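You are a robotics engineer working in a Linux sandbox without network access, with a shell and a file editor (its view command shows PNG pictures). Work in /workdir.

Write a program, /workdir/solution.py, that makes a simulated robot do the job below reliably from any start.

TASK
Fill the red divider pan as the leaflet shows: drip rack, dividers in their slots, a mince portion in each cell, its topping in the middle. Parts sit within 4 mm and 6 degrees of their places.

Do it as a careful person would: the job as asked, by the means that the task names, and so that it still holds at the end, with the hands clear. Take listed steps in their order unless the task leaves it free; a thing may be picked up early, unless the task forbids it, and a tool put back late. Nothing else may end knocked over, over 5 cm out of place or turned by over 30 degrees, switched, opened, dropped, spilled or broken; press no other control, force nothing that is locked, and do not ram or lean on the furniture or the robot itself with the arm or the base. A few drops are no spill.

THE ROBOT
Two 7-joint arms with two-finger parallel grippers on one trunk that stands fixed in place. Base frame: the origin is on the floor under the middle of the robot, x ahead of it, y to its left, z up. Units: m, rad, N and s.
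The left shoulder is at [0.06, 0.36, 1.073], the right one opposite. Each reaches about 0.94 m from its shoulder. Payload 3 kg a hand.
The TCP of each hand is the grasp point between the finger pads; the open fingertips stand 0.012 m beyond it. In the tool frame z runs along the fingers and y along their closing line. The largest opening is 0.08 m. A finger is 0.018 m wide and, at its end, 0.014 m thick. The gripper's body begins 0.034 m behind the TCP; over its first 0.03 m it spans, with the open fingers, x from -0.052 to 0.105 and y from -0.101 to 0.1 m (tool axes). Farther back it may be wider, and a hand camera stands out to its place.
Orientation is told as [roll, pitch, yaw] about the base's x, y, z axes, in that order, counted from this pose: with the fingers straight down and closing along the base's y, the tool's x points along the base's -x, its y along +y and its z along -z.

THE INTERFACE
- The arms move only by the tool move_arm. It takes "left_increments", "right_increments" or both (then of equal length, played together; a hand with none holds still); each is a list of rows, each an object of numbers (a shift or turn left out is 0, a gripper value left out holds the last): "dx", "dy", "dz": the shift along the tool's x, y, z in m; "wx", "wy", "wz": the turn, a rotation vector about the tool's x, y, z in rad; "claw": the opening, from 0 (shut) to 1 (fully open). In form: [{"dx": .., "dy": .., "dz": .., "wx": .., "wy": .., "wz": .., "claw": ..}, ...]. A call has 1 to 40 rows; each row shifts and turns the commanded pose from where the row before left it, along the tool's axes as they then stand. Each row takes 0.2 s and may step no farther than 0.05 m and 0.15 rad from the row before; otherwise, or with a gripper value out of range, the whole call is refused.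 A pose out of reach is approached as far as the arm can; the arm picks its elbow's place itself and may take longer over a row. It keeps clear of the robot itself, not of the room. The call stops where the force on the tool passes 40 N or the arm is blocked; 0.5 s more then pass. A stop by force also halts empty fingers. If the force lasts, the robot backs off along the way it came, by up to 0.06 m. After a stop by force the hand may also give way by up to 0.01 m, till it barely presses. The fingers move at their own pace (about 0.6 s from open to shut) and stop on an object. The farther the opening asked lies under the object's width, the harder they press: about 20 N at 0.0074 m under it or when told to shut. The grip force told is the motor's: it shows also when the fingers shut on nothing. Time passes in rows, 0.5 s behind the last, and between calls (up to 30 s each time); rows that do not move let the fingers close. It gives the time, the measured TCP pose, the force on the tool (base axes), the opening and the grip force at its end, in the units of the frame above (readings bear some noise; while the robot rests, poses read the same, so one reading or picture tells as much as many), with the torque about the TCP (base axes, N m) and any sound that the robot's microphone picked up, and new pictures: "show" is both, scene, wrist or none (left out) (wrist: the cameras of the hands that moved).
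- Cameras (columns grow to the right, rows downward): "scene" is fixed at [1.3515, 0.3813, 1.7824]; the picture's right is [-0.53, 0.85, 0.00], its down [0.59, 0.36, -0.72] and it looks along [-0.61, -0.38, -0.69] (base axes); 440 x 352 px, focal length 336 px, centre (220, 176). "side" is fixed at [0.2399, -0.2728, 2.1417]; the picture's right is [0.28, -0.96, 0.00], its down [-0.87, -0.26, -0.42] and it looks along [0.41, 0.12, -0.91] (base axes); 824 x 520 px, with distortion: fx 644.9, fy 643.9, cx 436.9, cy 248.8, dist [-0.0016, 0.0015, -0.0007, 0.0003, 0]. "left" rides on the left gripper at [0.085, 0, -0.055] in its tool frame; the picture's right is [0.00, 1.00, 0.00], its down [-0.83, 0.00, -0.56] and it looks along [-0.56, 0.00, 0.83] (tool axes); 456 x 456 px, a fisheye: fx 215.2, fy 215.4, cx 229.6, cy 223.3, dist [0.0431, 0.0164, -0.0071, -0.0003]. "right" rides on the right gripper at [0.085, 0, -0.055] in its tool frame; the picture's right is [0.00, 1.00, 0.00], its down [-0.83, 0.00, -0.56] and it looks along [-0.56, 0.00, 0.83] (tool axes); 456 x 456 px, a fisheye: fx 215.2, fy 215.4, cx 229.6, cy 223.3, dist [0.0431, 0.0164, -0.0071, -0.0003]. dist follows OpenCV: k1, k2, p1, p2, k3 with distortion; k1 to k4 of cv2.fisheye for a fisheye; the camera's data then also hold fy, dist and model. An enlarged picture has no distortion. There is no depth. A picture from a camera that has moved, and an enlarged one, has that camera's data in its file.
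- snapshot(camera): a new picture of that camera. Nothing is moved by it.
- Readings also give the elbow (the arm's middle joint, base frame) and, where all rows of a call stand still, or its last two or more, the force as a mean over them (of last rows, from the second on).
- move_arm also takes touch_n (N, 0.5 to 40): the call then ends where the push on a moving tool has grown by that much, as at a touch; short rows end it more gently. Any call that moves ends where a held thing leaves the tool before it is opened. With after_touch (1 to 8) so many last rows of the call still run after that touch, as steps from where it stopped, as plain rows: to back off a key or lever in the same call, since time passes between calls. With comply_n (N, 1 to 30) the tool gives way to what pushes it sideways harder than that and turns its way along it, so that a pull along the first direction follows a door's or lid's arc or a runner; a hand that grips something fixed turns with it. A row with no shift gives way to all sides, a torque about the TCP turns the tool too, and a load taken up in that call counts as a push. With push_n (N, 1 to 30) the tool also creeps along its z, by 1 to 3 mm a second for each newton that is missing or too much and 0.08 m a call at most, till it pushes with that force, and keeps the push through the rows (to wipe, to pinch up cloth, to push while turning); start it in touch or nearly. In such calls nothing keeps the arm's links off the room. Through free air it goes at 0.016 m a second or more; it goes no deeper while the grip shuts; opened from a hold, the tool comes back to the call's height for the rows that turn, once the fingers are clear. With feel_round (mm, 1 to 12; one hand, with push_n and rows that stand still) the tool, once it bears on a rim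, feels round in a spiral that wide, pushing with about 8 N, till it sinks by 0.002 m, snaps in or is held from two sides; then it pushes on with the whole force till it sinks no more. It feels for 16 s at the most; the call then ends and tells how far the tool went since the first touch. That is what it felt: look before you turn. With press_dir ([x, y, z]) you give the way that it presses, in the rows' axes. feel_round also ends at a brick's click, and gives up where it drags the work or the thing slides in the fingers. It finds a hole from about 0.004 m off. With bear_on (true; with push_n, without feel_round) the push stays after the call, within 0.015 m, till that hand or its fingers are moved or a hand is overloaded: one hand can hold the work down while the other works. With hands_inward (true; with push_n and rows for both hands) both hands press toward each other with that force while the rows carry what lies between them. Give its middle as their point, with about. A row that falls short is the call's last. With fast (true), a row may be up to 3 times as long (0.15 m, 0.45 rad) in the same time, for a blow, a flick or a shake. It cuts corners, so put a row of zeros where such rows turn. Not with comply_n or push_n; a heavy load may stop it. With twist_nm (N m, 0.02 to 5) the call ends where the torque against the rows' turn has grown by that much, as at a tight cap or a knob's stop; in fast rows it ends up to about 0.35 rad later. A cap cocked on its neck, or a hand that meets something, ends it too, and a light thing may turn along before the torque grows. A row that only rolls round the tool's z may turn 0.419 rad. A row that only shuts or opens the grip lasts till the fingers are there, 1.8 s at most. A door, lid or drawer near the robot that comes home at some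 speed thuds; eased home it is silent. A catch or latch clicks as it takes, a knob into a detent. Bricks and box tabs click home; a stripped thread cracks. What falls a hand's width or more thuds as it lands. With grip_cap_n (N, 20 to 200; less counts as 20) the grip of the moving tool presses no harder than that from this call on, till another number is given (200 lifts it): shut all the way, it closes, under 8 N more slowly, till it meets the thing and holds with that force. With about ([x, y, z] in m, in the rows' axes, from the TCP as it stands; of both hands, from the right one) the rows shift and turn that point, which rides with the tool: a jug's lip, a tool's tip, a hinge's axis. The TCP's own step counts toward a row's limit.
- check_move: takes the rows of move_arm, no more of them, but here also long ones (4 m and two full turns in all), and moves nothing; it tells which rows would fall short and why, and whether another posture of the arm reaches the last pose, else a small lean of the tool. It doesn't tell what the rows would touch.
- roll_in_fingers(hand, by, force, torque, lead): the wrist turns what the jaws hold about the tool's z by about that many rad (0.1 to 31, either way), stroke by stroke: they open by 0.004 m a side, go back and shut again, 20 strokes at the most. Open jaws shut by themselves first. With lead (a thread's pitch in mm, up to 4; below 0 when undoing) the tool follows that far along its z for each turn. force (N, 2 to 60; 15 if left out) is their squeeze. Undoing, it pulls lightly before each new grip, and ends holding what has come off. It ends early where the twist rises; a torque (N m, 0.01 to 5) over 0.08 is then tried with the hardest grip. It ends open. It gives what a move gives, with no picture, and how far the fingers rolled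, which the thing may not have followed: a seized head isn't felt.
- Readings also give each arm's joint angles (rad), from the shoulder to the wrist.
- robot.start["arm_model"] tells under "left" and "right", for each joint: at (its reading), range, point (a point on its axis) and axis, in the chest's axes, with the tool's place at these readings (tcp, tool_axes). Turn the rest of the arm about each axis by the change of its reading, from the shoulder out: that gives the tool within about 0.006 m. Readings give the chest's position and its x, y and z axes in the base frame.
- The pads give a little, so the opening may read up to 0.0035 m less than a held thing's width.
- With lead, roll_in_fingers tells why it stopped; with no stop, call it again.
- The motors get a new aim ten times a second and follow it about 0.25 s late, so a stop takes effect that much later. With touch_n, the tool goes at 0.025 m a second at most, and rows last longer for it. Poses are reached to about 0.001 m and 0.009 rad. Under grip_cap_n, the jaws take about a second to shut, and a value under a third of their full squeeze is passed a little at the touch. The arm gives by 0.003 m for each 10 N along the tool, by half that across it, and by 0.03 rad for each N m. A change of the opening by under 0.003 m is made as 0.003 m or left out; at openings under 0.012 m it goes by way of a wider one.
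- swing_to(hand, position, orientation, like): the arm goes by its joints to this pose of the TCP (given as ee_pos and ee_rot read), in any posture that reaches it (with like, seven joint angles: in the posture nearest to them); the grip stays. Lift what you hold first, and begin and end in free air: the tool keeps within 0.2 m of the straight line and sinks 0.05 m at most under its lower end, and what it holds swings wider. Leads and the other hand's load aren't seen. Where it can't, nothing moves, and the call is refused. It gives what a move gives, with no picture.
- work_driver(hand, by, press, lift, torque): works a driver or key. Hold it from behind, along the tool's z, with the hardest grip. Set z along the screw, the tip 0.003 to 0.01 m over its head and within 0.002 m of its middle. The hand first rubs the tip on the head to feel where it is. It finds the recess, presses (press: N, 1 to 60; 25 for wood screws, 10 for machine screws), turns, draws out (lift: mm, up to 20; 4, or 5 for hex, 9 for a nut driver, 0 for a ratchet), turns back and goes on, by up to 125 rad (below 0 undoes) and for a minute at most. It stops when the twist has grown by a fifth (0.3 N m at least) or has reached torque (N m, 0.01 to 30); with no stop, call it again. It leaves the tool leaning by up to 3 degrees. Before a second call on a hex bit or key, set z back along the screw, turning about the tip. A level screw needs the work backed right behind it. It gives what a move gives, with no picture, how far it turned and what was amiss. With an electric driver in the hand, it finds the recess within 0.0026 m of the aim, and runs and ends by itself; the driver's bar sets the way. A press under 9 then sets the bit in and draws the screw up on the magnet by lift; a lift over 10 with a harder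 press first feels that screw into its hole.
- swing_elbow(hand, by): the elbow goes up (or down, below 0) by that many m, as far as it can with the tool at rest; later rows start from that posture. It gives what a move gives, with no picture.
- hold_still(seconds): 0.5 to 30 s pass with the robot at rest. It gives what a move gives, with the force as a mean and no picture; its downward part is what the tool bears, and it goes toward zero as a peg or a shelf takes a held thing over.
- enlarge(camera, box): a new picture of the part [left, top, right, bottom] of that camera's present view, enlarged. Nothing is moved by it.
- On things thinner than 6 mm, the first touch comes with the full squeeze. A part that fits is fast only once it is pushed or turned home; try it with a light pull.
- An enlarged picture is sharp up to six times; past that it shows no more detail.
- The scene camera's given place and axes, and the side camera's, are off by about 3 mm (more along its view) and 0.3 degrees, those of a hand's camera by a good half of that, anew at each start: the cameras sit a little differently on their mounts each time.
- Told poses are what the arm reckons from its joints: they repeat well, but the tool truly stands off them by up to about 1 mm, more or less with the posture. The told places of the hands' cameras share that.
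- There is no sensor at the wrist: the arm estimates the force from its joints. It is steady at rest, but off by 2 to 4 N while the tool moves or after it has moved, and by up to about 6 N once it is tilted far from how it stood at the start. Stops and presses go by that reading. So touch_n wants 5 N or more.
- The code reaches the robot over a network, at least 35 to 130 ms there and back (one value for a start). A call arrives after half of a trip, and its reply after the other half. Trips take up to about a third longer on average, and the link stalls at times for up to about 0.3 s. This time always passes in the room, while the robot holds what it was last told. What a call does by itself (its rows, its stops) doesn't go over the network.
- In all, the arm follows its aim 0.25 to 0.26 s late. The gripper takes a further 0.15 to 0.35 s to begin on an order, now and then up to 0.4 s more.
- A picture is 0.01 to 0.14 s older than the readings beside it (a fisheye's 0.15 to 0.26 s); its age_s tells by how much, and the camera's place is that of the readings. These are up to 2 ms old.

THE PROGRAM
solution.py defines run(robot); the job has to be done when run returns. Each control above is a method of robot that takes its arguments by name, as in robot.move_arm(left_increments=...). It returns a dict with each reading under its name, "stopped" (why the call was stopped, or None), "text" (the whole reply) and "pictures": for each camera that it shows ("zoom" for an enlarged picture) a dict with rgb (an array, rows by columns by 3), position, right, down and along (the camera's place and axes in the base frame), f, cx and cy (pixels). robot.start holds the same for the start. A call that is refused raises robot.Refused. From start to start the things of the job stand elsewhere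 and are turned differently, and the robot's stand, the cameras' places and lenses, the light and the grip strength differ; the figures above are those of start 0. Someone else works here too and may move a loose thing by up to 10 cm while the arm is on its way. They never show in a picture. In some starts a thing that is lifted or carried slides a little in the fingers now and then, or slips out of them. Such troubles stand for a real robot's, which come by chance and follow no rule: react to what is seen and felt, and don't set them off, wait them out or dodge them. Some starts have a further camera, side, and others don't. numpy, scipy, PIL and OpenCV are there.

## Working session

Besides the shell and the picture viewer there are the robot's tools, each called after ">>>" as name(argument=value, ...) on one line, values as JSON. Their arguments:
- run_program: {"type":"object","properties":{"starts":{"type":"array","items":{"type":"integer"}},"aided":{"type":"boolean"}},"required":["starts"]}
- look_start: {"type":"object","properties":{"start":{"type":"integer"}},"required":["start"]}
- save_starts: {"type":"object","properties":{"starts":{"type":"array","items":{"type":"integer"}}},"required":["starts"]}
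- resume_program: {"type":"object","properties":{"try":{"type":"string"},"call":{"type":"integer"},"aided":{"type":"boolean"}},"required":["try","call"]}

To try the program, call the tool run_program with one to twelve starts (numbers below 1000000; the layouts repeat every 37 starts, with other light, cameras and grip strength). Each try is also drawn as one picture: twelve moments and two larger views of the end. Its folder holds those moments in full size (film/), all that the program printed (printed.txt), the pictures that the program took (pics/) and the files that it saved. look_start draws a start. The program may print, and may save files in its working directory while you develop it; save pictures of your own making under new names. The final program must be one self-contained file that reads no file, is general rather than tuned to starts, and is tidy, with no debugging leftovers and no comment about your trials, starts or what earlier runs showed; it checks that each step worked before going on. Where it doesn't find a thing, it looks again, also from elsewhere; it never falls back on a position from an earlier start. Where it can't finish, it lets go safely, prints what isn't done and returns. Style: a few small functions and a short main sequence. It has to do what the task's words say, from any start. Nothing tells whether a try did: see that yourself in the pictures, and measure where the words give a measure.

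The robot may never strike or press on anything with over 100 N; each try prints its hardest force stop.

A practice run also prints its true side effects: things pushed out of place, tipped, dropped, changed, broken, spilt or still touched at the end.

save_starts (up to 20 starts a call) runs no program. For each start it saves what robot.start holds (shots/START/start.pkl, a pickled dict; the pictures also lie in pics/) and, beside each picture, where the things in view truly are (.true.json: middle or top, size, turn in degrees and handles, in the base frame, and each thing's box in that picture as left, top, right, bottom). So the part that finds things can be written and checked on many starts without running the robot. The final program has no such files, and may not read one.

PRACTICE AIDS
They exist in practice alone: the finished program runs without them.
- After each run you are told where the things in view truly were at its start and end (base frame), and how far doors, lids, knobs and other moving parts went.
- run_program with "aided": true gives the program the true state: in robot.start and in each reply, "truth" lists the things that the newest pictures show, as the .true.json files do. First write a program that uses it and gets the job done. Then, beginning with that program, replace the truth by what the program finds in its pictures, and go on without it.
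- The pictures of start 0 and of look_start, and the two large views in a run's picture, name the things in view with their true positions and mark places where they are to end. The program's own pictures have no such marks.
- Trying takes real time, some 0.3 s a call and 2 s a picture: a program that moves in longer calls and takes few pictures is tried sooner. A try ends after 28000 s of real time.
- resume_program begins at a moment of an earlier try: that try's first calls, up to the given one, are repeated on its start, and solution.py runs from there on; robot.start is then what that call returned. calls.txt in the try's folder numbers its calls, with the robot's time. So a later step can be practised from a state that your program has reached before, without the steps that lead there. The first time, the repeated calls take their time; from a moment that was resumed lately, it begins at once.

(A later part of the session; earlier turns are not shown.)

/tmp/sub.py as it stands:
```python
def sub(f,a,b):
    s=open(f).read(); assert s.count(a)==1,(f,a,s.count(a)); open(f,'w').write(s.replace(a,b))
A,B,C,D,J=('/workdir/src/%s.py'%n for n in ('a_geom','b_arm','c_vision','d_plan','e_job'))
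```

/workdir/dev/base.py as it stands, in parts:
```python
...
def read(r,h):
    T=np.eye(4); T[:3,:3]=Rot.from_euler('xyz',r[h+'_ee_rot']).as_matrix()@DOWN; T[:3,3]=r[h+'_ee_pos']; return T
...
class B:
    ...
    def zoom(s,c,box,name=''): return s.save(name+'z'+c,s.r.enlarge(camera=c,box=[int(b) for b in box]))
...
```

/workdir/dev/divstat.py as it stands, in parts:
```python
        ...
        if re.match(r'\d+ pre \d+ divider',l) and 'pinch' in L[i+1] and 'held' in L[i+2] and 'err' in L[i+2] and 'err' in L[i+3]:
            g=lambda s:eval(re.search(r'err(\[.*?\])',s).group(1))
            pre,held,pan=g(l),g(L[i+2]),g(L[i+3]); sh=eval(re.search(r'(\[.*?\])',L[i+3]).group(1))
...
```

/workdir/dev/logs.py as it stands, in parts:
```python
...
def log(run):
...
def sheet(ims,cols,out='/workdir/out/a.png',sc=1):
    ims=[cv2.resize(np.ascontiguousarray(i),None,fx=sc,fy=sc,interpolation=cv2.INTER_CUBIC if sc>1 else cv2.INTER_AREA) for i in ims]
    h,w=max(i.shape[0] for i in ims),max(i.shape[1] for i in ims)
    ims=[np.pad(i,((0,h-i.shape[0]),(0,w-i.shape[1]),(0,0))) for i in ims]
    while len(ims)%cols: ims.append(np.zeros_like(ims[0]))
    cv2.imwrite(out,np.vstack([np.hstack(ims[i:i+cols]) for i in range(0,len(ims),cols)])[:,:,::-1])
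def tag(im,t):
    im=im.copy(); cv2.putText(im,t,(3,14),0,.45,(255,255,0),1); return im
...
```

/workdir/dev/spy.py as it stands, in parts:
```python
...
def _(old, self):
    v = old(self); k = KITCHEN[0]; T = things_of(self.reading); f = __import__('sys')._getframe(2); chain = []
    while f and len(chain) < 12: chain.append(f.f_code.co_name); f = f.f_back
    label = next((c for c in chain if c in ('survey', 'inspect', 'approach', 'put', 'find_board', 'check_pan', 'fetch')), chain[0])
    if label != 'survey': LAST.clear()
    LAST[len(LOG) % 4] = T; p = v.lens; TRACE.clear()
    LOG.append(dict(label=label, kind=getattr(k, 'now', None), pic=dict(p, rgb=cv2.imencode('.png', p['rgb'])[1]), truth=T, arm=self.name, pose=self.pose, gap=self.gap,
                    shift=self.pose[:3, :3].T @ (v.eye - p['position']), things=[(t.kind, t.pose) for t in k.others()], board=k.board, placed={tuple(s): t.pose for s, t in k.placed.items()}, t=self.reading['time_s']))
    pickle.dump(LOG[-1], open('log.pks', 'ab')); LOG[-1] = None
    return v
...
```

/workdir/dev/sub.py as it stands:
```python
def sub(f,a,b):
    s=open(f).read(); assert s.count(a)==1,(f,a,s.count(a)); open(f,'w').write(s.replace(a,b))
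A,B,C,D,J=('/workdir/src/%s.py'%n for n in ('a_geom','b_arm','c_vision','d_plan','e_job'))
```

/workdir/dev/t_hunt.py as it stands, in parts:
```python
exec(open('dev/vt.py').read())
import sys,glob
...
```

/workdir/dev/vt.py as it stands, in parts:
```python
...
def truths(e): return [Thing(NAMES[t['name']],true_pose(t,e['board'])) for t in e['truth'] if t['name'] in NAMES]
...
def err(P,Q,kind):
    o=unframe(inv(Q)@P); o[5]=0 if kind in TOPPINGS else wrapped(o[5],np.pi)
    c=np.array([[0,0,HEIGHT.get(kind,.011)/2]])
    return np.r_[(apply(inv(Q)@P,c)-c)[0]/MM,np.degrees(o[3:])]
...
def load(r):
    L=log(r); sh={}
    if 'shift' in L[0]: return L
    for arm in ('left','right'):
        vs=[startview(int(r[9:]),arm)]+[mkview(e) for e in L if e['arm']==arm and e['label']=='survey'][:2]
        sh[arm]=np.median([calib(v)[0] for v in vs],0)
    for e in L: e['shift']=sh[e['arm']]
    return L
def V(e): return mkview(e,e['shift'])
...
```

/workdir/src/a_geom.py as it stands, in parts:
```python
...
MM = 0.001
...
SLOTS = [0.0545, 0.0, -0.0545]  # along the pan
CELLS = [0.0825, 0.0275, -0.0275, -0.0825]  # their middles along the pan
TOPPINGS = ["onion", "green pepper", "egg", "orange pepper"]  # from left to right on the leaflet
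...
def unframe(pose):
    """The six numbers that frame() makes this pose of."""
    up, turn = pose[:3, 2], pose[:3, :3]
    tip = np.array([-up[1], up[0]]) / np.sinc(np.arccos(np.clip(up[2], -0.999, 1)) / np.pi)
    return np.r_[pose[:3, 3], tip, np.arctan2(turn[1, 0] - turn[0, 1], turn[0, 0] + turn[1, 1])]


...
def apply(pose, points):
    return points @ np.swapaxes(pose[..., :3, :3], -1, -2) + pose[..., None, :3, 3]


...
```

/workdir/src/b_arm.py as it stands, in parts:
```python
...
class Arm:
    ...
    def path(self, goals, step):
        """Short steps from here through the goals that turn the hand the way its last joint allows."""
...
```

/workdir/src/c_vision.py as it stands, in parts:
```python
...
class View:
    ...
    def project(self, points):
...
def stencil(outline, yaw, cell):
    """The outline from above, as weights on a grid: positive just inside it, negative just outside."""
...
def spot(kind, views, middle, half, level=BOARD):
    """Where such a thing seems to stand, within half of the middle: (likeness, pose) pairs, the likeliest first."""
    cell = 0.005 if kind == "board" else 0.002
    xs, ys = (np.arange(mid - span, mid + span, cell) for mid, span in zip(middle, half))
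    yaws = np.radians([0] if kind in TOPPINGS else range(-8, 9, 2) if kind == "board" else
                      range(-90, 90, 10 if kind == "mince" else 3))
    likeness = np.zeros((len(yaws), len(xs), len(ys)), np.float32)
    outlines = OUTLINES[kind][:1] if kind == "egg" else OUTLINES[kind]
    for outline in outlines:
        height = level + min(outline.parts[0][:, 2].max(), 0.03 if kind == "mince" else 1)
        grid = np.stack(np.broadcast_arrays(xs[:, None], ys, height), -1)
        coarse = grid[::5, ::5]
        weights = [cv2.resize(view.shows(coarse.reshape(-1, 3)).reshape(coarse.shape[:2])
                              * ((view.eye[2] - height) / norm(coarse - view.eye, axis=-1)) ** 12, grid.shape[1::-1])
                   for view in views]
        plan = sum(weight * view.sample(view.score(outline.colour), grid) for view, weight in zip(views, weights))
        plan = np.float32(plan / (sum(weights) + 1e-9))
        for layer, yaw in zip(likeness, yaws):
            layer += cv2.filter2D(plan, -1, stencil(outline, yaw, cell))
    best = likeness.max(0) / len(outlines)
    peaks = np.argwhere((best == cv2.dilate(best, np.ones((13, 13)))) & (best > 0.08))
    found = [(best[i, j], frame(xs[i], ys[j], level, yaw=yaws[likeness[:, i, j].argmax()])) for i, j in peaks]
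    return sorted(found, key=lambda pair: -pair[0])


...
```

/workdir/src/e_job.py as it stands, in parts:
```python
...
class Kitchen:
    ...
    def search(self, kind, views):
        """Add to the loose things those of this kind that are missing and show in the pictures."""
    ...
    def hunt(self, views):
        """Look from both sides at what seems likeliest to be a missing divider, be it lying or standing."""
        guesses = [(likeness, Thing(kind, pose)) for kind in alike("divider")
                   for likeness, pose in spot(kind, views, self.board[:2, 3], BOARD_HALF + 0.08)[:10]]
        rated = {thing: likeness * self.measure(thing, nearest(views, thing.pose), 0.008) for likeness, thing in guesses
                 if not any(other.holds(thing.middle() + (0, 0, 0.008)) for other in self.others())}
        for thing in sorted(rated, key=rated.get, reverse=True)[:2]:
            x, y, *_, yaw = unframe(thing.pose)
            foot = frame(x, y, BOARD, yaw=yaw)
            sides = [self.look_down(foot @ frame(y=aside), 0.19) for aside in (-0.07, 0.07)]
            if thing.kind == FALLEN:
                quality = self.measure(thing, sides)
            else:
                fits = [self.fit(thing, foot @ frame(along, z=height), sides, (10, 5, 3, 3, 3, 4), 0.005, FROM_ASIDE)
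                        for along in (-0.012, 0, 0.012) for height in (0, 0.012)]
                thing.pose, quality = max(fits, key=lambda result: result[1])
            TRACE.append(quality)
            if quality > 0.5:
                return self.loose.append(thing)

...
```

```bash
cd /workdir; sed -n 8,22p runs/041_start94/notes.txt | cut -c1-140; head -4 runs/041_start94/stops.txt | cut -c1-420; python - <<'E'
import sys; sys.path.insert(0,'dev')
from logs import *
a=log('041_start94'); b=log('041_start83')
for i in (10,11,35,36):
    print(i,[(t['name'][:5],t['centre'],t['yaw'],t['tilt']) for t in a[i]['truth'] if t['name'] in('red divider pan','pan divider','drip rack')],a[i]['pose'][:3,3].round(4))
print([e['board'][:2,3].round(3).tolist() for e in b[2:30:4]], np.degrees([np.arctan2(e['board'][1,0],e['board'][0,0]) for e in b[2:30:4]]).round(1))
sheet([tag(e['pic']['rgb'][30:380],t) for e,t in ((a[10],'94:10'),(a[11],'94:11'),(a[35],'94:35'),(a[36],'94:36'),(b[2],'83:2'),(b[3],'83:3'),(b[4],'83:4'),(b[5],'83:5'))],4)
E
```

```text
96 PUT 8 rack 0 0.83 [-0.7, -0.3, -0.6] [0.0, -0.0, 0.0] true [-1.0, -1.0, 0.0] 0 0
103 pre 9 divider 0.7 err[-1.4, -2.0, 0.6] tilt 0/0 yaw 0.2
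107 pinch left 1.7 36.3 lean [0.0, -0.0, -90.0]
115 held 10 None [-0.0, 0.0, 0.0] [0.0, 0.0, -0.0] err[1.8, -0.3, 0.8] tilt 0/0 yaw -0.1
115 pan True 0.73 [-0.28, 0.12] err[-1.4, -0.5, 0.0] tilt 0/0 yaw -0.0
120 STOP  the force on the tool changed by  [733.5, 138.8, 1026.1] 1.7 36.6
121 STOP  the force on the tool changed by  [732.5, 138.4, 1024.2] 1.7 36.2
122 STOP  the force on the tool changed by  [734.8, 138.9, 1024.6] 1.7 36.3
123 STOP  the force on the tool changed by  [733.8, 138.3, 1024.8] 1.7 35.8
123 BLOCKED divider [-4.79, -0.66, 42.8]
126 held 11 None [0.0, 0.0, 0.0] [0.0, 0.0, 0.0] err[0.3, -0.3, -0.1] tilt 1/7 yaw 0.1
134 PAN False None [-2.73, 1.86] err[-0.1, 0.3, 0.0] tilt 0/0 yaw 0.3
143 held 13 None [-0.0, 0.0, 0.0] [-0.0, -0.0, -0.0] err[0.2, 0.2, -0.4] tilt 0/7 yaw 0.1
143 pan True 0.73 [-1.48, -0.93] err[-1.6, -0.6, 0.0] tilt 0/0 yaw 0.4
150 STOP  the force on the tool changed by  [730.6, 141.0, 1005.2] 1.7 35.7
120.0 {'dx': -0.0030570717854715435, 'dy': 0.0003220459118561947, 'dz': 0.009218349897944011, 'wx': -0.005168778672401087, 'wy': 0.09199034911867139, 'wz': -0.003973255635843104} {'touch_n': 8} stopped in row 1 (left hand): the force on the tool changed by as much as was asked; the commanded pose now lies on the row's line, as far along as the tool got
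121.1 {'dx': -0.0016335481193662238, 'dy': 0.00013568937604466202, 'dz': 0.007219856228041999, 'wx': 0.003942764568926818, 'wy': 0.06400338782362684, 'wz': -0.0016173076050806478} {'touch_n': 8} stopped in row 1 (left hand): the force on the tool changed by as much as was asked; the commanded pose now lies on the row's line, as far along as the tool got
122.2 {'dx': -0.00280481180962755, 'dy': 0.0005727479373862365, 'dz': 0.0053591980511816795, 'wx': -0.00010113945946908543, 'wy': 0.05399993685069732, 'wz': -0.0037449956068857306} {'touch_n': 8} stopped in row 1 (left hand): the force on the tool changed by as much as was asked; the commanded pose now lies on the row's line, as far along as the tool got
123.4 {'dx': -0.0005453358623449533, 'dy': 8.61528001128431e-05, 'dz': 0.005629075051883703, 'wx': -0.004927598827033201, 'wy': 0.04400800210804937, 'wz': 0.0031435623069422385} {'touch_n': 8} stopped in row 1 (left hand): the force on the tool changed by as much as was asked; the commanded pose now lies on the row's line, as far along as the tool got
10 [('red d', [0.74, 0.085, 0.953], -90.0, 0), ('drip ', [0.739, 0.084, 0.968], 90.0, 0), ('pan d', [0.673, 0.415, 0.946], -90.0, 0), ('pan d', [0.737, 0.139, 1.023], 0.0, 0), ('pan d', [0.63, 0.35, 0.946], -90.0, 0)] [0.7388 0.1387 1.0468]
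11 [('red d', [0.736, 0.086, 0.953], -89.0, 0), ('drip ', [0.735, 0.085, 0.968], 91.0, 0), ('pan d', [0.673, 0.415, 0.946], -90.0, 0), ('pan d', [0.738, 0.14, 1.023], 0.0, 7), ('pan d', [0.63, 0.35, 0.946], -90.0, 0)] [0.738  0.1398 1.0459]
35 [('red d', [0.728, 0.089, 0.953], -86.0, 0), ('drip ', [0.727, 0.088, 0.968], 94.0, 0), ('pan d', [0.673, 0.415, 0.946], -90.0, 0), ('pan d', [0.724, 0.143, 1.022], 4.0, 1), ('pan d', [0.63, 0.35, 0.946], -90.0, 0)] [0.7241 0.1428 1.0456]
36 [('red d', [0.725, 0.09, 0.953], -84.0, 0), ('drip ', [0.724, 0.089, 0.968], 96.0, 0), ('pan d', [0.673, 0.415, 0.946], -90.0, 0), ('pan d', [0.723, 0.144, 1.023], 4.0, 7), ('pan d', [0.63, 0.35, 0.946], -90.0, 0)] [0.7213 0.1433 1.0459]
[[0.715, 0.16], [0.715, 0.674], [0.715, 0.674], [0.718, 0.157], [0.716, 0.671], [0.716, 0.671], [0.716, 0.671]] [ 0.   0.1  0.1 -0.1  0.2  0.2  0.2]
```

View /workdir/out/a.png

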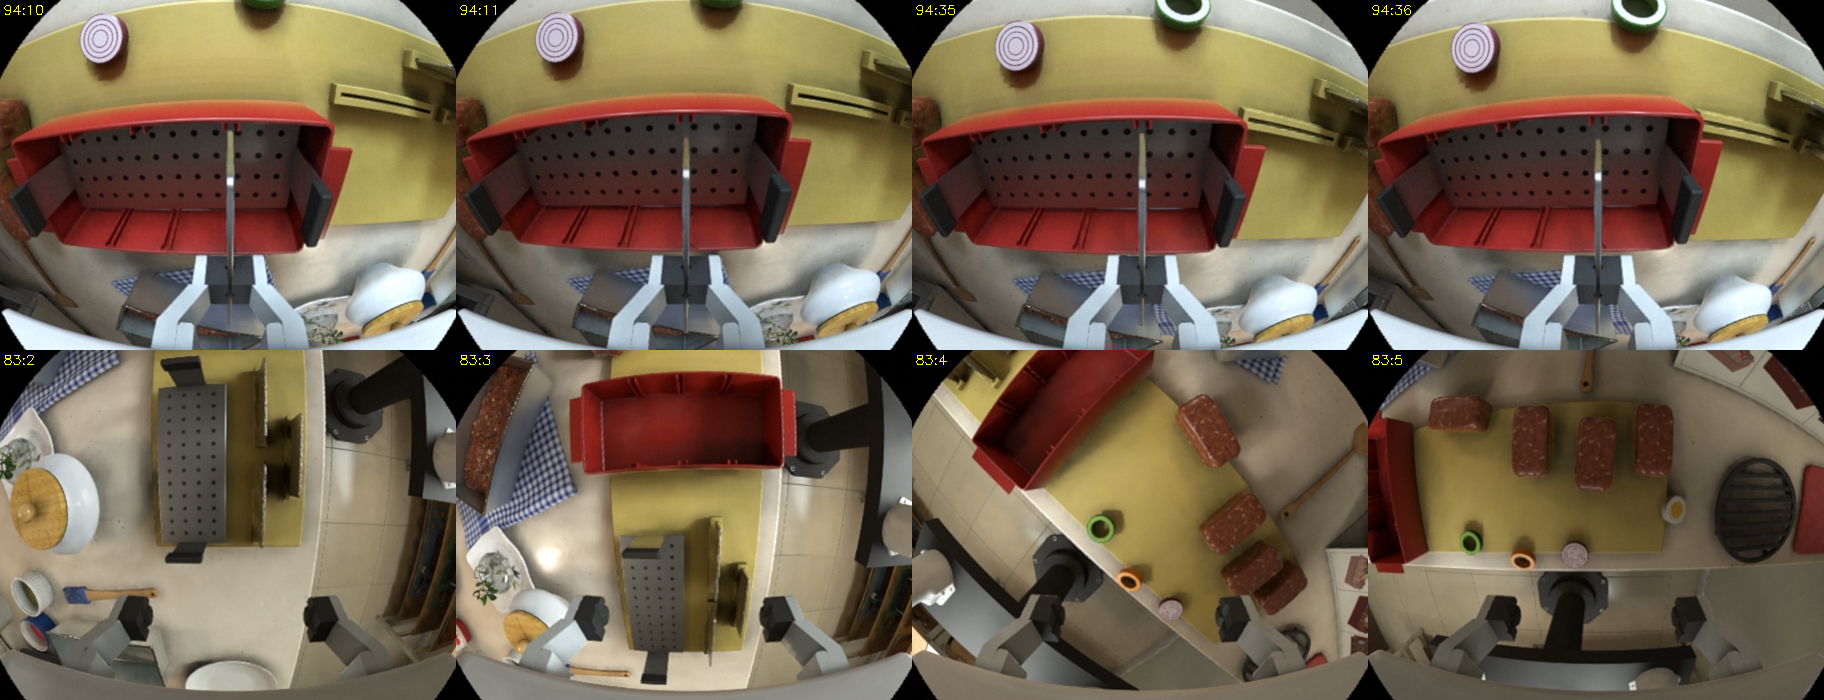

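```bash
cd /workdir; python - <<'E'
exec(open('dev/sub.py').read())
sub(C,'stencil(outline, yaw, cell))','stencil(outline, yaw, cell), borderType=cv2.BORDER_CONSTANT)')
sub(J,'BOARD_HALF + 0.08)[:10]]','BOARD_HALF + 0.08)[:16]]')
E
ls runs/002_start0/pics runs/004_start0/pics runs/005_start0/pics 2>/dev/null | grep -i zoom | head; ls runs/*/pics/*zoom*.png | head -20; grep -h -c BLOCKED runs/0{23,32,41}_*/notes.txt | tr '\n' ' '; grep -h "BLOCKED divider" runs/0{21,23,41}_*/notes.txt | head -0; python - <<'E'
import glob,re
for f in sorted(glob.glob('/workdir/runs/0[2-4]*/notes.txt')):
    if int(f[14:17])<22: continue
    L=open(f).read().split('\n')
    for i,l in enumerate(L):
        if 'pinch' in l and 'divider' in L[i-1] and 'fallen' not in L[i-1]:
            seg=[]
            for m in L[i+1:i+14]:
                if ' PUT ' in m or ' BAD ' in m or 'BLOCKED' in m or 'LOST' in m: seg.append(m); break
                seg.append(m)
            st=[m for m in seg if 'STOP' in m]; h=[m for m in seg if 'held' in m]; p=[m for m in seg if m.split()[1:2] in(['pan'],['PAN'])]
            if st and h and p: print(f[14:25],len(st),re.search(r'err\[.*',h[-1]).group(0),'| pan',re.search(r'err\[.*?\]',p[-1]).group(0),[re.search(r'\[.*?\]',s).group(0) for s in st[:1]],seg[-1].split()[1])
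E
```

```text
003_zoom.json
003_zoom.png
004_zoom.json
004_zoom.png
005_zoom.json
005_zoom.png
009_zoom.json
009_zoom.png
010_zoom.json
010_zoom.png
runs/004_start0/pics/003_zoom.png
runs/004_start0/pics/004_zoom.png
runs/004_start0/pics/005_zoom.png
runs/004_start0/pics/009_zoom.png
runs/004_start0/pics/010_zoom.png
runs/004_start0/pics/014_zoom.png
runs/004_start0/pics/015_zoom.png
runs/004_start0/pics/019_zoom.png
runs/004_start0/pics/024_zoom.png
runs/004_start0/pics/027_zoom.png
runs/004_start0/pics/030_zoom.png
runs/004_start0/pics/037_zoom.png
runs/004_start0/pics/040_zoom.png
runs/005_start0/pics/002_zoom.png
runs/005_start0/pics/005_zoom.png
runs/005_start0/pics/006_zoom.png
runs/005_start0/pics/008_zoom.png
runs/005_start0/pics/014_zoom.png
runs/005_start0/pics/018_zoom.png
runs/005_start0/pics/022_zoom.png
0 0 0 0 0 0 0 0 0 0 0 0 0 0 7 0 0 6 1 0 0 0 0 0 0 0 0 0 0 0 0 0 0 18 023_start61 1 err[-2.1, -2.0, 2.7] tilt 0/0 yaw -0.1 | pan err[1.1, -1.5, 0.0] ['[790.2, 237.6, 984.8]'] PUT
023_start62 1 err[-0.5, 0.7, 0.2] tilt 0/0 yaw 0.2 | pan err[-0.6, 0.2, 0.0] ['[590.5, 139.9, 983.2]'] PUT
023_start67 2 err[-2.1, 0.3, 5.1] tilt 0/1 yaw -0.2 | pan err[0.7, -0.8, 0.0] ['[747.2, 97.0, 988.1]'] PUT
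023_start69 2 err[-1.1, -0.1, 3.3] tilt 0/0 yaw 0.5 | pan err[-0.3, -1.1, 0.0] ['[733.9, 52.6, 986.4]'] PUT
023_start71 1 err[-1.1, -1.6, -0.7] tilt 0/0 yaw 0.1 | pan err[-0.4, -1.3, 0.0] ['[632.8, 302.8, 981.8]'] PUT
023_start71 1 err[-1.9, -1.9, -0.3] tilt 0/0 yaw -0.4 | pan err[-0.4, -1.2, 0.0] ['[633.4, 249.1, 982.7]'] PUT
028_start63 1 err[-0.9, 0.2, 0.2] tilt 0/0 yaw -0.4 | pan err[0.7, -0.8, 0.0] ['[776.8, 192.5, 983.3]'] PUT
032_start73 1 err[0.5, 0.2, 3.0] tilt 0/0 yaw 0.1 | pan err[-0.3, 0.6, 0.0] ['[690.9, 290.0, 985.8]'] PUT
032_start73 2 err[-0.2, 0.4, 3.8] tilt 0/0 yaw -0.2 | pan err[-1.0, -0.1, 0.0] ['[691.1, 235.4, 986.3]'] PUT
032_start74 1 err[-0.3, 0.7, 0.3] tilt 0/0 yaw 0.1 | pan err[1.5, -0.4, 0.0] ['[741.6, 188.8, 982.9]'] PUT
032_start78 1 err[0.7, 27.1, -13.0] tilt 0/0 yaw 0.1 | pan err[0.2, 0.0, 0.0] ['[511.6, 29.9, 1017.4]'] BLOCKED
032_start79 4 err[-15.6, 0.5, -11.4] tilt 0/0 yaw -0.1 | pan err[0.5, 0.6, 0.0] ['[746.9, 185.2, 1011.0]'] BLOCKED
032_start81 2 err[0.7, 0.9, -1.7] tilt 0/0 yaw -0.2 | pan err[-2.2, -1.2, 0.0] ['[747.4, 195.9, 1024.9]'] PUT
039_start79 2 err[-0.4, -0.2, 4.5] tilt 0/0 yaw 0.0 | pan err[0.7, 0.4, 0.0] ['[739.8, 186.2, 986.6]'] PUT
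039_start79 1 err[-0.9, -0.4, 1.9] tilt 0/0 yaw -0.4 | pan err[0.9, 1.1, 0.0] ['[734.0, 132.7, 1028.2]'] BLOCKED
041_start87 1 err[-0.5, -0.8, 0.0] tilt 0/0 yaw 0.2 | pan err[0.3, -1.8, 0.0] ['[780.1, 298.5, 982.6]'] PUT
041_start88 1 err[2.9, 0.1, 0.6] tilt 0/0 yaw 0.3 | pan err[1.9, 0.3, 0.0] ['[818.3, 165.1, 984.6]'] PUT
041_start90 1 err[-0.6, 2.5, -0.1] tilt 0/0 yaw 0.0 | pan err[-0.8, 0.7, 0.0] ['[531.1, 8.2, 982.9]'] PUT
041_start91 1 err[0.8, -0.1, -0.3] tilt 0/0 yaw 0.3 | pan err[0.6, -0.0, 0.0] ['[791.6, 190.1, 982.9]'] PUT
041_start91 1 err[1.4, 0.3, 0.4] tilt 0/0 yaw 0.4 | pan err[1.8, 0.1, 0.0] ['[789.0, 79.4, 984.4]'] PUT
041_start94 4 err[1.8, -0.3, 0.8] tilt 0/0 yaw -0.1 | pan err[-1.4, -0.5, 0.0] ['[733.5, 138.8, 1026.1]'] BLOCKED
041_start94 4 err[0.2, -0.1, 0.6] tilt 0/1 yaw 0.3 | pan err[-1.5, -0.3, 0.0] ['[716.5, 142.9, 1026.0]'] BLOCKED
```

```bash
cd /workdir; python - <<'E'
import sys,glob; sys.path.insert(0,'dev')
from logs import *
fs=sorted(glob.glob('runs/004_start0/pics/*zoom.png'))[:5]+sorted(glob.glob('runs/005_start0/pics/*zoom.png'))[:7]
sheet([tag(cv2.resize(cv2.imread(f)[:,:,::-1],(400,330)),f[5:8]+f[-13:]) for f in fs],4)
E
```

```text
(no output)
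```

View /workdir/out/a.png

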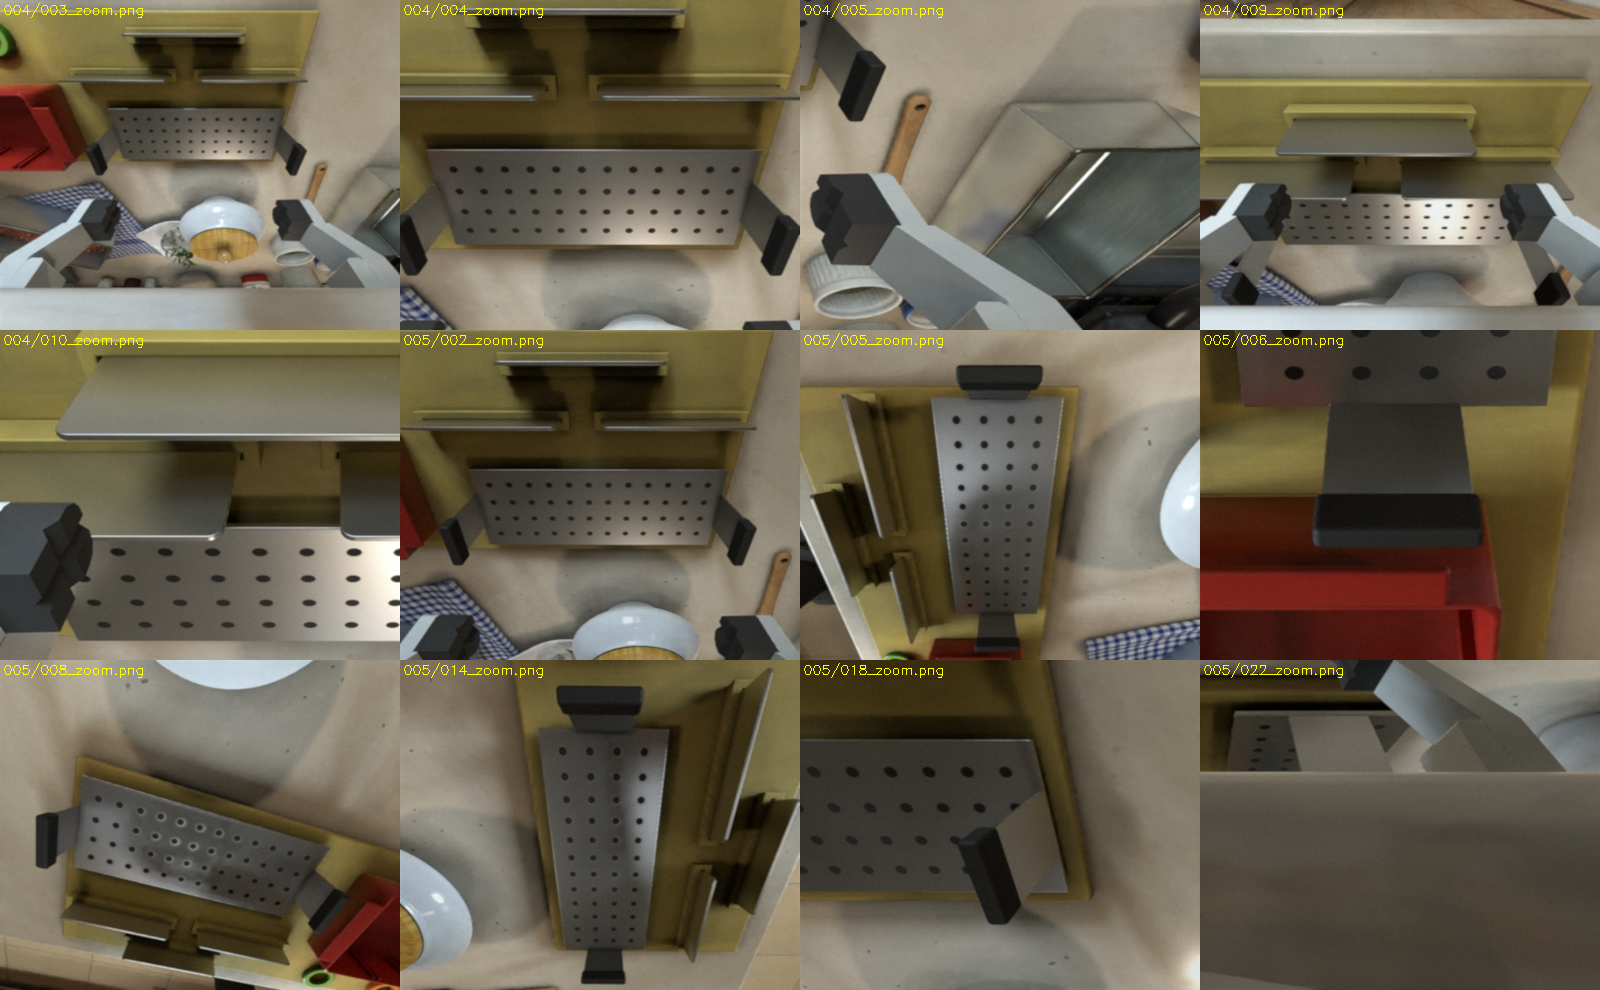

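```bash
cd /workdir; cat > dev/t_rib.py <<'E'
exec(open('dev/vt.py').read())
ims=[]
for run,i in (('041_start94',10),('041_start92',10),('041_start84',13)):
    e=log(run)[i]; v=V(e); pan=[t for t in truths(e) if t.kind=='pan'][0].pose
    eye=apply(inv(pan),v.eye[None])[0]; sx=-np.sign(eye[0]); y0=min(SLOTS,key=lambda s:abs(s-eye[1])); print(run,(eye*1000).round(),y0)
    ys=y0+np.arange(-15,15,.1)*MM; zs=np.arange(70,5,-.1)*MM
    g=np.stack(np.broadcast_arrays(sx*.049,ys[None],zs[:,None]),-1)
    im=cv2.remap(e['pic']['rgb'],v.project(apply(pan,g)),None,cv2.INTER_CUBIC); im=(255*(im/im.max())**.6).astype(np.uint8)
    for z in range(10,70,10): cv2.line(im,(0,(70-z)*10),(12,(70-z)*10),(255,255,0)); cv2.putText(im,str(z),(14,(70-z)*10+4),0,.4,(255,255,0))
    ims.append(im)
    xs=-sx*np.arange(38,60,.1)*MM
    g=np.stack(np.broadcast_arrays(xs[:,None],(0 if y0 else .0545)+ys[None]-y0,.058),-1)
    im=cv2.remap(e['pic']['rgb'],v.project(apply(pan,g)),None,cv2.INTER_CUBIC); im=(255*(im/im.max())**.6).astype(np.uint8)
    for x in range(40,60,5): cv2.line(im,(0,(x-38)*10),(12,(x-38)*10),(255,255,0)); cv2.putText(im,str(x),(14,(x-38)*10+4),0,.4,(255,255,0))
    ims.append(im)
sheet(ims,6)
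E
python dev/t_rib.py
```

```text
041_start94 [-87.  53. 177.] 0.0545
041_start92 [-87.  55. 180.] 0.0545
041_start84 [-85.  -2. 180.] 0.0
```

View /workdir/out/a.png

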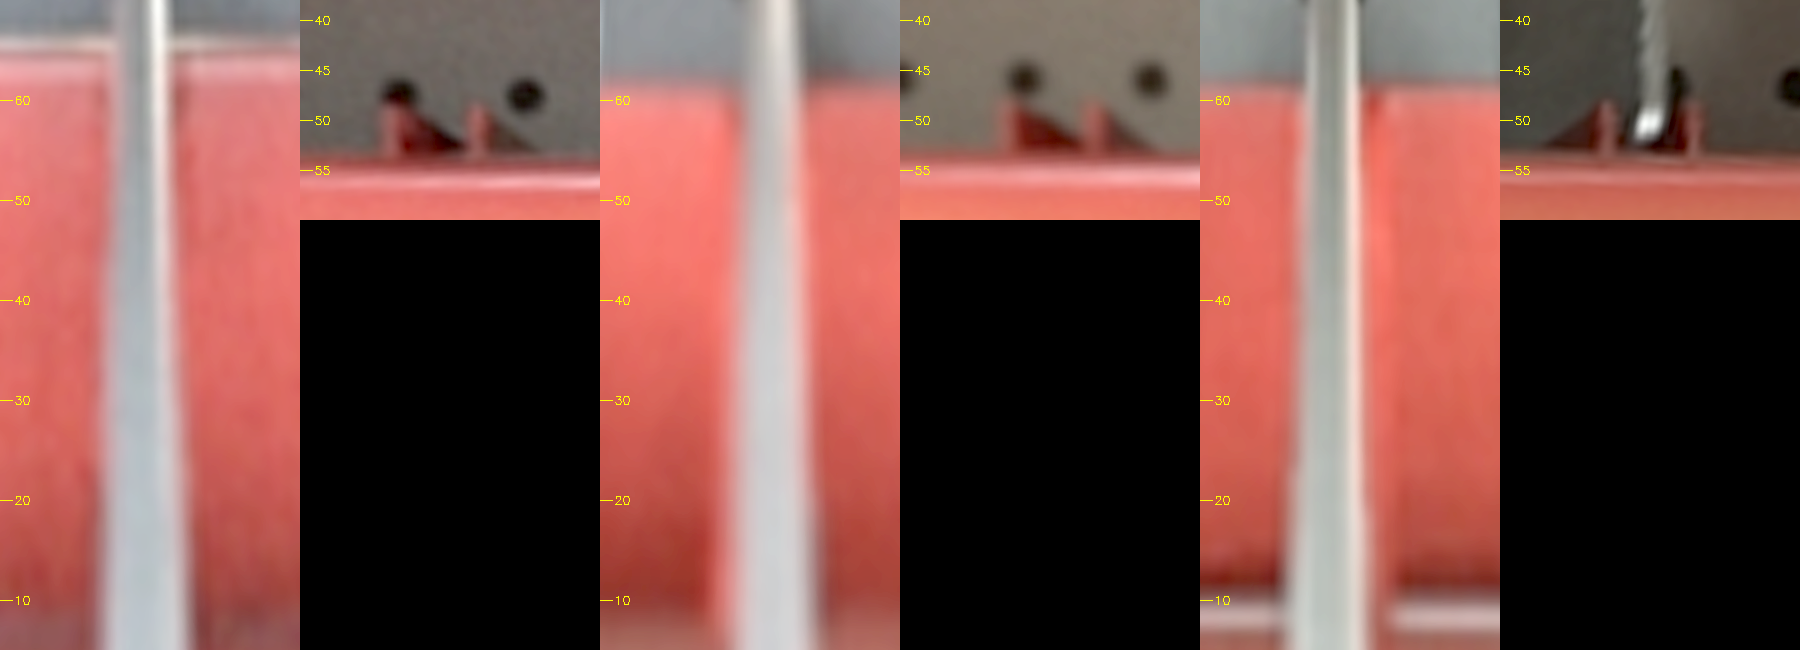

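```bash
cd /workdir; sed -i 's/y0=min(SLOTS,key=lambda s:abs(s-eye\[1\]))/y0=0 if abs(eye[1])>.03 else -.0545/; s/sx\*.049,/sx*(.048-(.061-zs[:,None])*.04),/' dev/t_rib.py; python dev/t_rib.py
```

```text
041_start94 [-87.  53. 177.] 0
041_start92 [-87.  55. 180.] 0
041_start84 [-85.  -2. 180.] -0.0545
```

View /workdir/out/a.png

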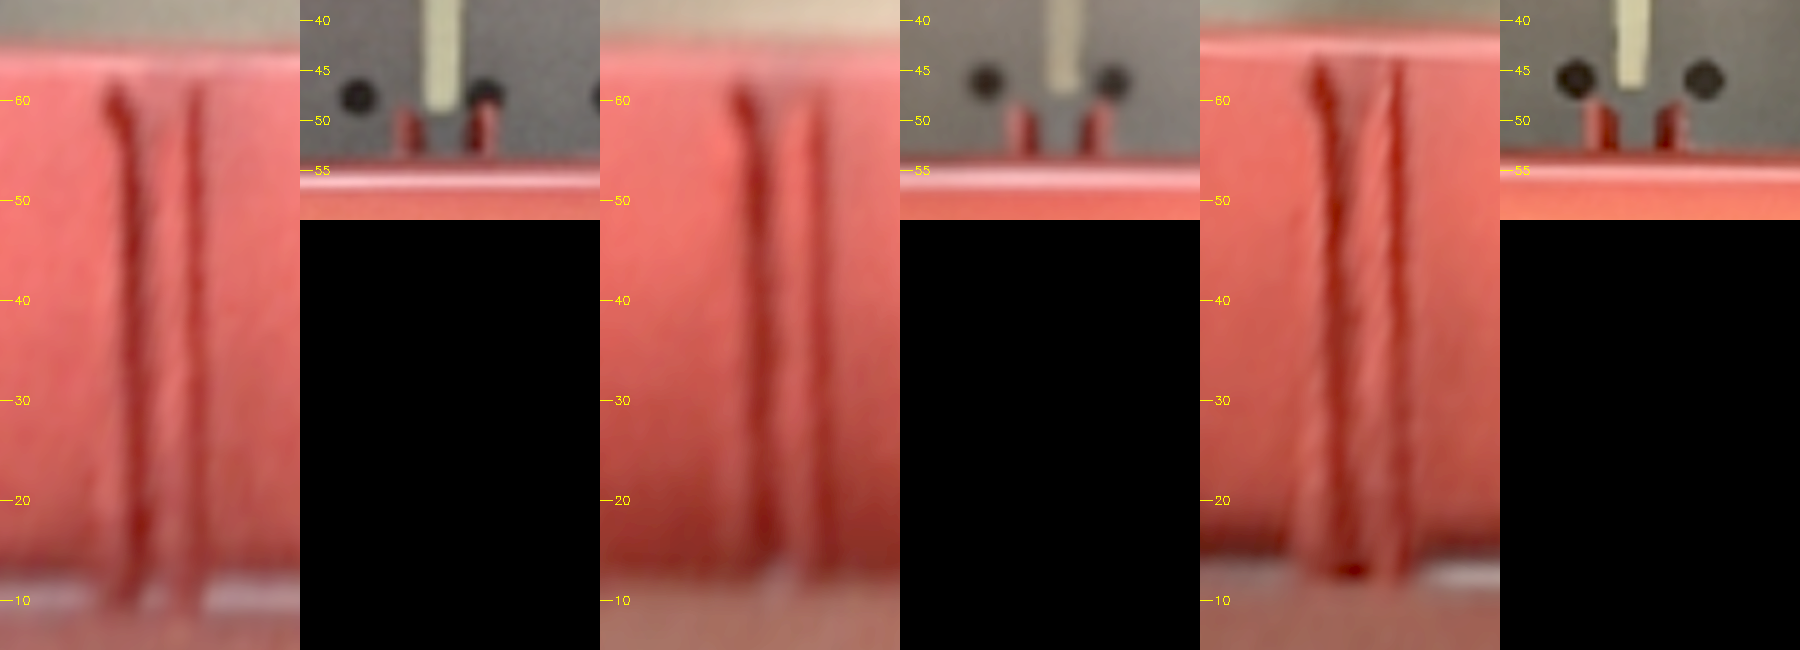

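```bash
cd /workdir; cat > dev/acc2.py <<'E'
import glob,re,sys,numpy as np
np.set_printoptions(precision=2,suppress=True)
rows=[];first=[]
for b in sys.argv[1:]:
  for f in sorted(glob.glob(f'runs/{b}_*/notes.txt')):
    last={}; seen=set()
    for l in open(f):
        m=re.search(r'(?:PUT|BAD) \d+ (\D+) (-?\d+) \S+ (\[.*?\]) (\[.*?\]) true (\[.*?\])',l)
        if m:
            k=(m.group(1),int(m.group(2))); v=(eval(m.group(3))[:2],eval(m.group(5))[:2])
            if k not in seen: first.append((k,v,f))
            seen.add(k); last[k]=v
    for k,v in last.items():
        if k[0] not in('rack','divider'):
            mince=last.get(('mince',k[1]),v)
            rows.append((k,*v,np.subtract(v[1],mince[1]),np.array(mince[0])/2*(k[0]!='mince'),f))
for name in [('mince',82),('mince',28),('mince',-28),('mince',-82),('onion',82),('green pepper',28),('egg',-28),('orange pepper',-82)]:
    R=[r for r in rows if r[0]==name and np.hypot(*r[2])<8]; est=np.array([r[1]+r[4] for r in R]); tr=np.array([r[2] for r in R]); rel=np.array([r[3] for r in R]); rad=np.hypot(*tr.T)
    F=np.array([v[1] for k,v,f in first if k==name and np.hypot(*v[1])<12])
    print(name,len(R),'true',tr.mean(0),tr.std(0),'est-true',(est-tr).mean(0),(est-tr).std(0),'rad',np.sort(rad)[-4:],'rel',np.sort(np.hypot(*rel.T))[-3:],'first',F.mean(0),F.std(0))
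E
python dev/acc2.py 021 023 032 041
```

```text
('mince', 82) 32 true [-0.88 -0.96] [1.08 0.94] est-true [0.69 0.26] [0.79 0.43] rad [2.69 3.04 3.2  3.35] rel [0. 0. 0.] first [-0.74 -1.87] [1.62 1.42]
('mince', 28) 32 true [-0.57 -0.1 ] [1.02 0.77] est-true [0.66 0.15] [0.6  0.51] rad [2.12 2.5  2.52 2.55] rel [0. 0. 0.] first [-0.8   0.03] [1.84 1.27]
('mince', -28) 31 true [-0.56  0.26] [0.9  0.87] est-true [ 0.54 -0.21] [0.56 0.59] rad [2.06 2.06 2.06 2.5 ] rel [0. 0. 0.] first [-0.71  0.39] [1.83 1.46]
('mince', -82) 31 true [-0.63  1.06] [0.7  0.97] est-true [ 0.83 -0.52] [0.66 0.66] rad [2.53 2.69 2.69 3.2 ] rel [0. 0. 0.] first [-0.45  1.82] [1.87 1.53]
('onion', 82) 31 true [ 0.15 -0.27] [1.27 0.97] est-true [0.05 0.36] [0.63 0.54] rad [2.48 2.5  2.63 3.51] rel [3.16 3.61 4.47] first [ 0.51 -0.16] [1.45 1.16]
('green pepper', 28) 31 true [0.05 0.21] [1.   1.14] est-true [0.07 0.38] [0.53 0.53] rad [2.52 2.55 2.64 2.69] rel [2.83 2.83 3.16] first [0.05 0.21] [1.   1.14]
('egg', -28) 31 true [-0.06 -0.24] [1.01 1.04] est-true [0.31 0.13] [0.54 0.5 ] rad [2.27 2.45 2.5  2.55] rel [3.03 3.16 3.61] first [ 0.22 -0.4 ] [1.64 1.78]
('orange pepper', -82) 31 true [ 0.   -0.31] [1.14 1.31] est-true [ 0.7 -0. ] [0.58 0.57] rad [2.62 3.64 3.86 4.03] rel [3.24 4.12 5.  ] first [ 0.04 -0.09] [1.13 1.53]
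```

```bash
cd /workdir; cat > dev/acc3.py <<'E'
import sys,glob,re; exec(open('dev/vt.py').read())
import pickle
rows=[]
for b in sys.argv[1:]:
  for f in sorted(glob.glob(f'runs/{b}_*/notes.txt')):
    h=open(f[:-9]+'log.pks','rb'); L=[]
    while h.peek(1): e=pickle.load(h); e['pic']=dict(position=e['pic']['position']); L.append(e)
    held=None
    for l in open(f):
        w=l.split()
        if w[1]=='held' and 'err' in l: held=(int(w[2]),eval(re.search(r'err(\[.*?\])',l).group(1))); pan=None
        if w[1] in('pan','PAN') and 'err' in l: pan=eval(re.search(r'err(\[.*?\])',l).group(1))
        if w[1] in('LOST','SLIDE','RELAY'): held=None
        m=re.search(r'(?:PUT|BAD) (\d+) (\D+) (-?\d+) \S+ (\[.*?\]) (\[.*?\]) true (\[.*?\])',l)
        if m:
            e=L[int(m.group(1))]; P=[t for t in e['things'] if t[0]=='pan'][0][1]
            r=dict(f=f[5:16],kind=m.group(2),along=int(m.group(3)),est=np.array(eval(m.group(4))[:2]),true=np.array(eval(m.group(6))[:2]),panyaw=unframe(P)[5],look=unframe(inv(P)@e['pose']),eye=apply(inv(P),np.array([e['pic']['position']]))[0],arm=e['arm'],i=int(m.group(1)))
            mince=[v for k,v in e['placed'].items() if k[0]=='mince' and round(k[1]*1000)==r['along']]
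            if r['kind'] in TOPPINGS and mince: r['est']=r['est']+((inv(P)@mince[0])[:2,3]*1000-(0,CELLS[TOPPINGS.index(r['kind'])]*1000))/2; r['hedge']=r['est']-eval(m.group(4))[:2]
            if held and pan is not None:
                g=L[held[0]]; r.update(held=(np.array(held[1])@P[:3,:3])[:2],pan=(np.array(pan)@P[:3,:3])[:2],hand=unframe(inv(P)@g['pose']),R=(inv(P)@g['pose'])[:2,:2],putarm=g['arm'])
            rows.append(r); held=None
pickle.dump(rows,open('/tmp/acc3.pkl','wb'))
E
python dev/acc3.py 021 023 032 041; cat > /tmp/an.py <<'E'
import pickle,numpy as np
np.set_printoptions(precision=2,suppress=True,linewidth=160)
rows=pickle.load(open('/tmp/acc3.pkl','rb'))
for kind in ('mince','onion','green pepper','egg','orange pepper'):
    R=[r for r in rows if r['kind']==kind and 'held' in r and np.hypot(*r['true'])<8 and (kind!='mince' or abs(r['along'])<50)]
    f=lambda v:np.array([x@r['R'] for x,r in zip(v,R)])
    tr=f([r['true']-r.get('hedge',0) for r in R]); H=f([r['held'] for r in R]); P=f([r['pan'] for r in R]); res=tr-(P-H)
    print(kind,len(R),'HAND AXES true',tr.mean(0),tr.std(0),'held',H.mean(0),H.std(0),'pan',P.mean(0),P.std(0),'pan-held',(P-H).std(0),'res',res.mean(0),res.std(0))
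    R=[r for r in rows if r['kind']==kind and np.hypot(*r['true'])<8]
    for name,sel in (('alongY',lambda r:abs(r['panyaw'])<.7),('alongX',lambda r:abs(r['panyaw'])>=.7)):
        for q in range(4):
            d=np.array([r['est']-r['true'] for r in R if sel(r) and round(r['look'][5]/np.pi*2)%4==q])
            if len(d)>4: print('    ',name,q*90,len(d),d.mean(0),d.std(0))
E
python /tmp/an.py
```

```text
mince 62 HAND AXES true [ 0.53 -0.3 ] [1.72 1.37] held [ 0.59 -0.01] [1.44 0.77] pan [1.03 0.16] [1.07 2.57] pan-held [1.14 2.5 ] res [ 0.1  -0.47] [1.21 2.22]
     alongY 0 10 [0.63 0.13] [0.49 0.38]
     alongY 90 20 [ 0.97 -0.28] [0.56 0.38]
     alongY 180 90 [ 0.55 -0.16] [0.69 0.68]
     alongY 270 55 [0.85 0.01] [0.74 0.67]
     alongX 0 11 [ 0.02 -0.45] [0.35 0.82]
     alongX 180 10 [0.38 0.25] [0.48 0.42]
     alongX 270 9 [ 0.18 -0.1 ] [0.68 0.51]
onion 34 HAND AXES true [-0.33  0.59] [0.99 1.43] held [0.56 0.07] [1.26 0.36] pan [0.19 0.45] [1.12 1.09] pan-held [0.75 1.14] res [0.04 0.21] [0.66 0.7 ]
     alongY 180 19 [0.05 0.51] [0.49 0.54]
     alongY 270 34 [0.01 0.3 ] [0.6  0.52]
     alongX 270 7 [-0.23 -0.11] [0.59 0.37]
green pepper 31 HAND AXES true [-0.46  0.05] [0.9  1.01] held [ 0.43 -0.12] [1.19 0.6 ] pan [ 0.02 -0.01] [1.03 1.06] pan-held [0.73 0.79] res [-0.06 -0.06] [0.58 0.66]
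     alongY 180 24 [0.05 0.56] [0.54 0.49]
     alongY 270 28 [0.   0.26] [0.55 0.53]
     alongX 270 5 [0.19 0.18] [0.36 0.38]
egg 33 HAND AXES true [0.3  0.24] [0.99 1.07] held [-0.42 -0.17] [1.4  0.68] pan [-0.01  0.05] [1.28 1.12] pan-held [1.04 0.97] res [-0.1   0.02] [0.6  0.67]
     alongY 180 31 [0.26 0.22] [0.58 0.53]
     alongY 270 21 [0.43 0.06] [0.35 0.53]
     alongX 270 5 [0.24 0.13] [0.44 0.38]
orange pepper 31 HAND AXES true [-0.21 -0.02] [1.29 1.15] held [ 0.68 -0.1 ] [1.49 0.45] pan [ 0.59 -0.29] [1.46 1.06] pan-held [0.97 1.07] res [-0.12  0.17] [0.64 0.81]
     alongY 90 5 [ 0.85 -0.05] [0.44 0.38]
     alongY 180 14 [0.4  0.14] [0.64 0.69]
     alongY 270 9 [ 1.11 -0.2 ] [0.32 0.47]
```

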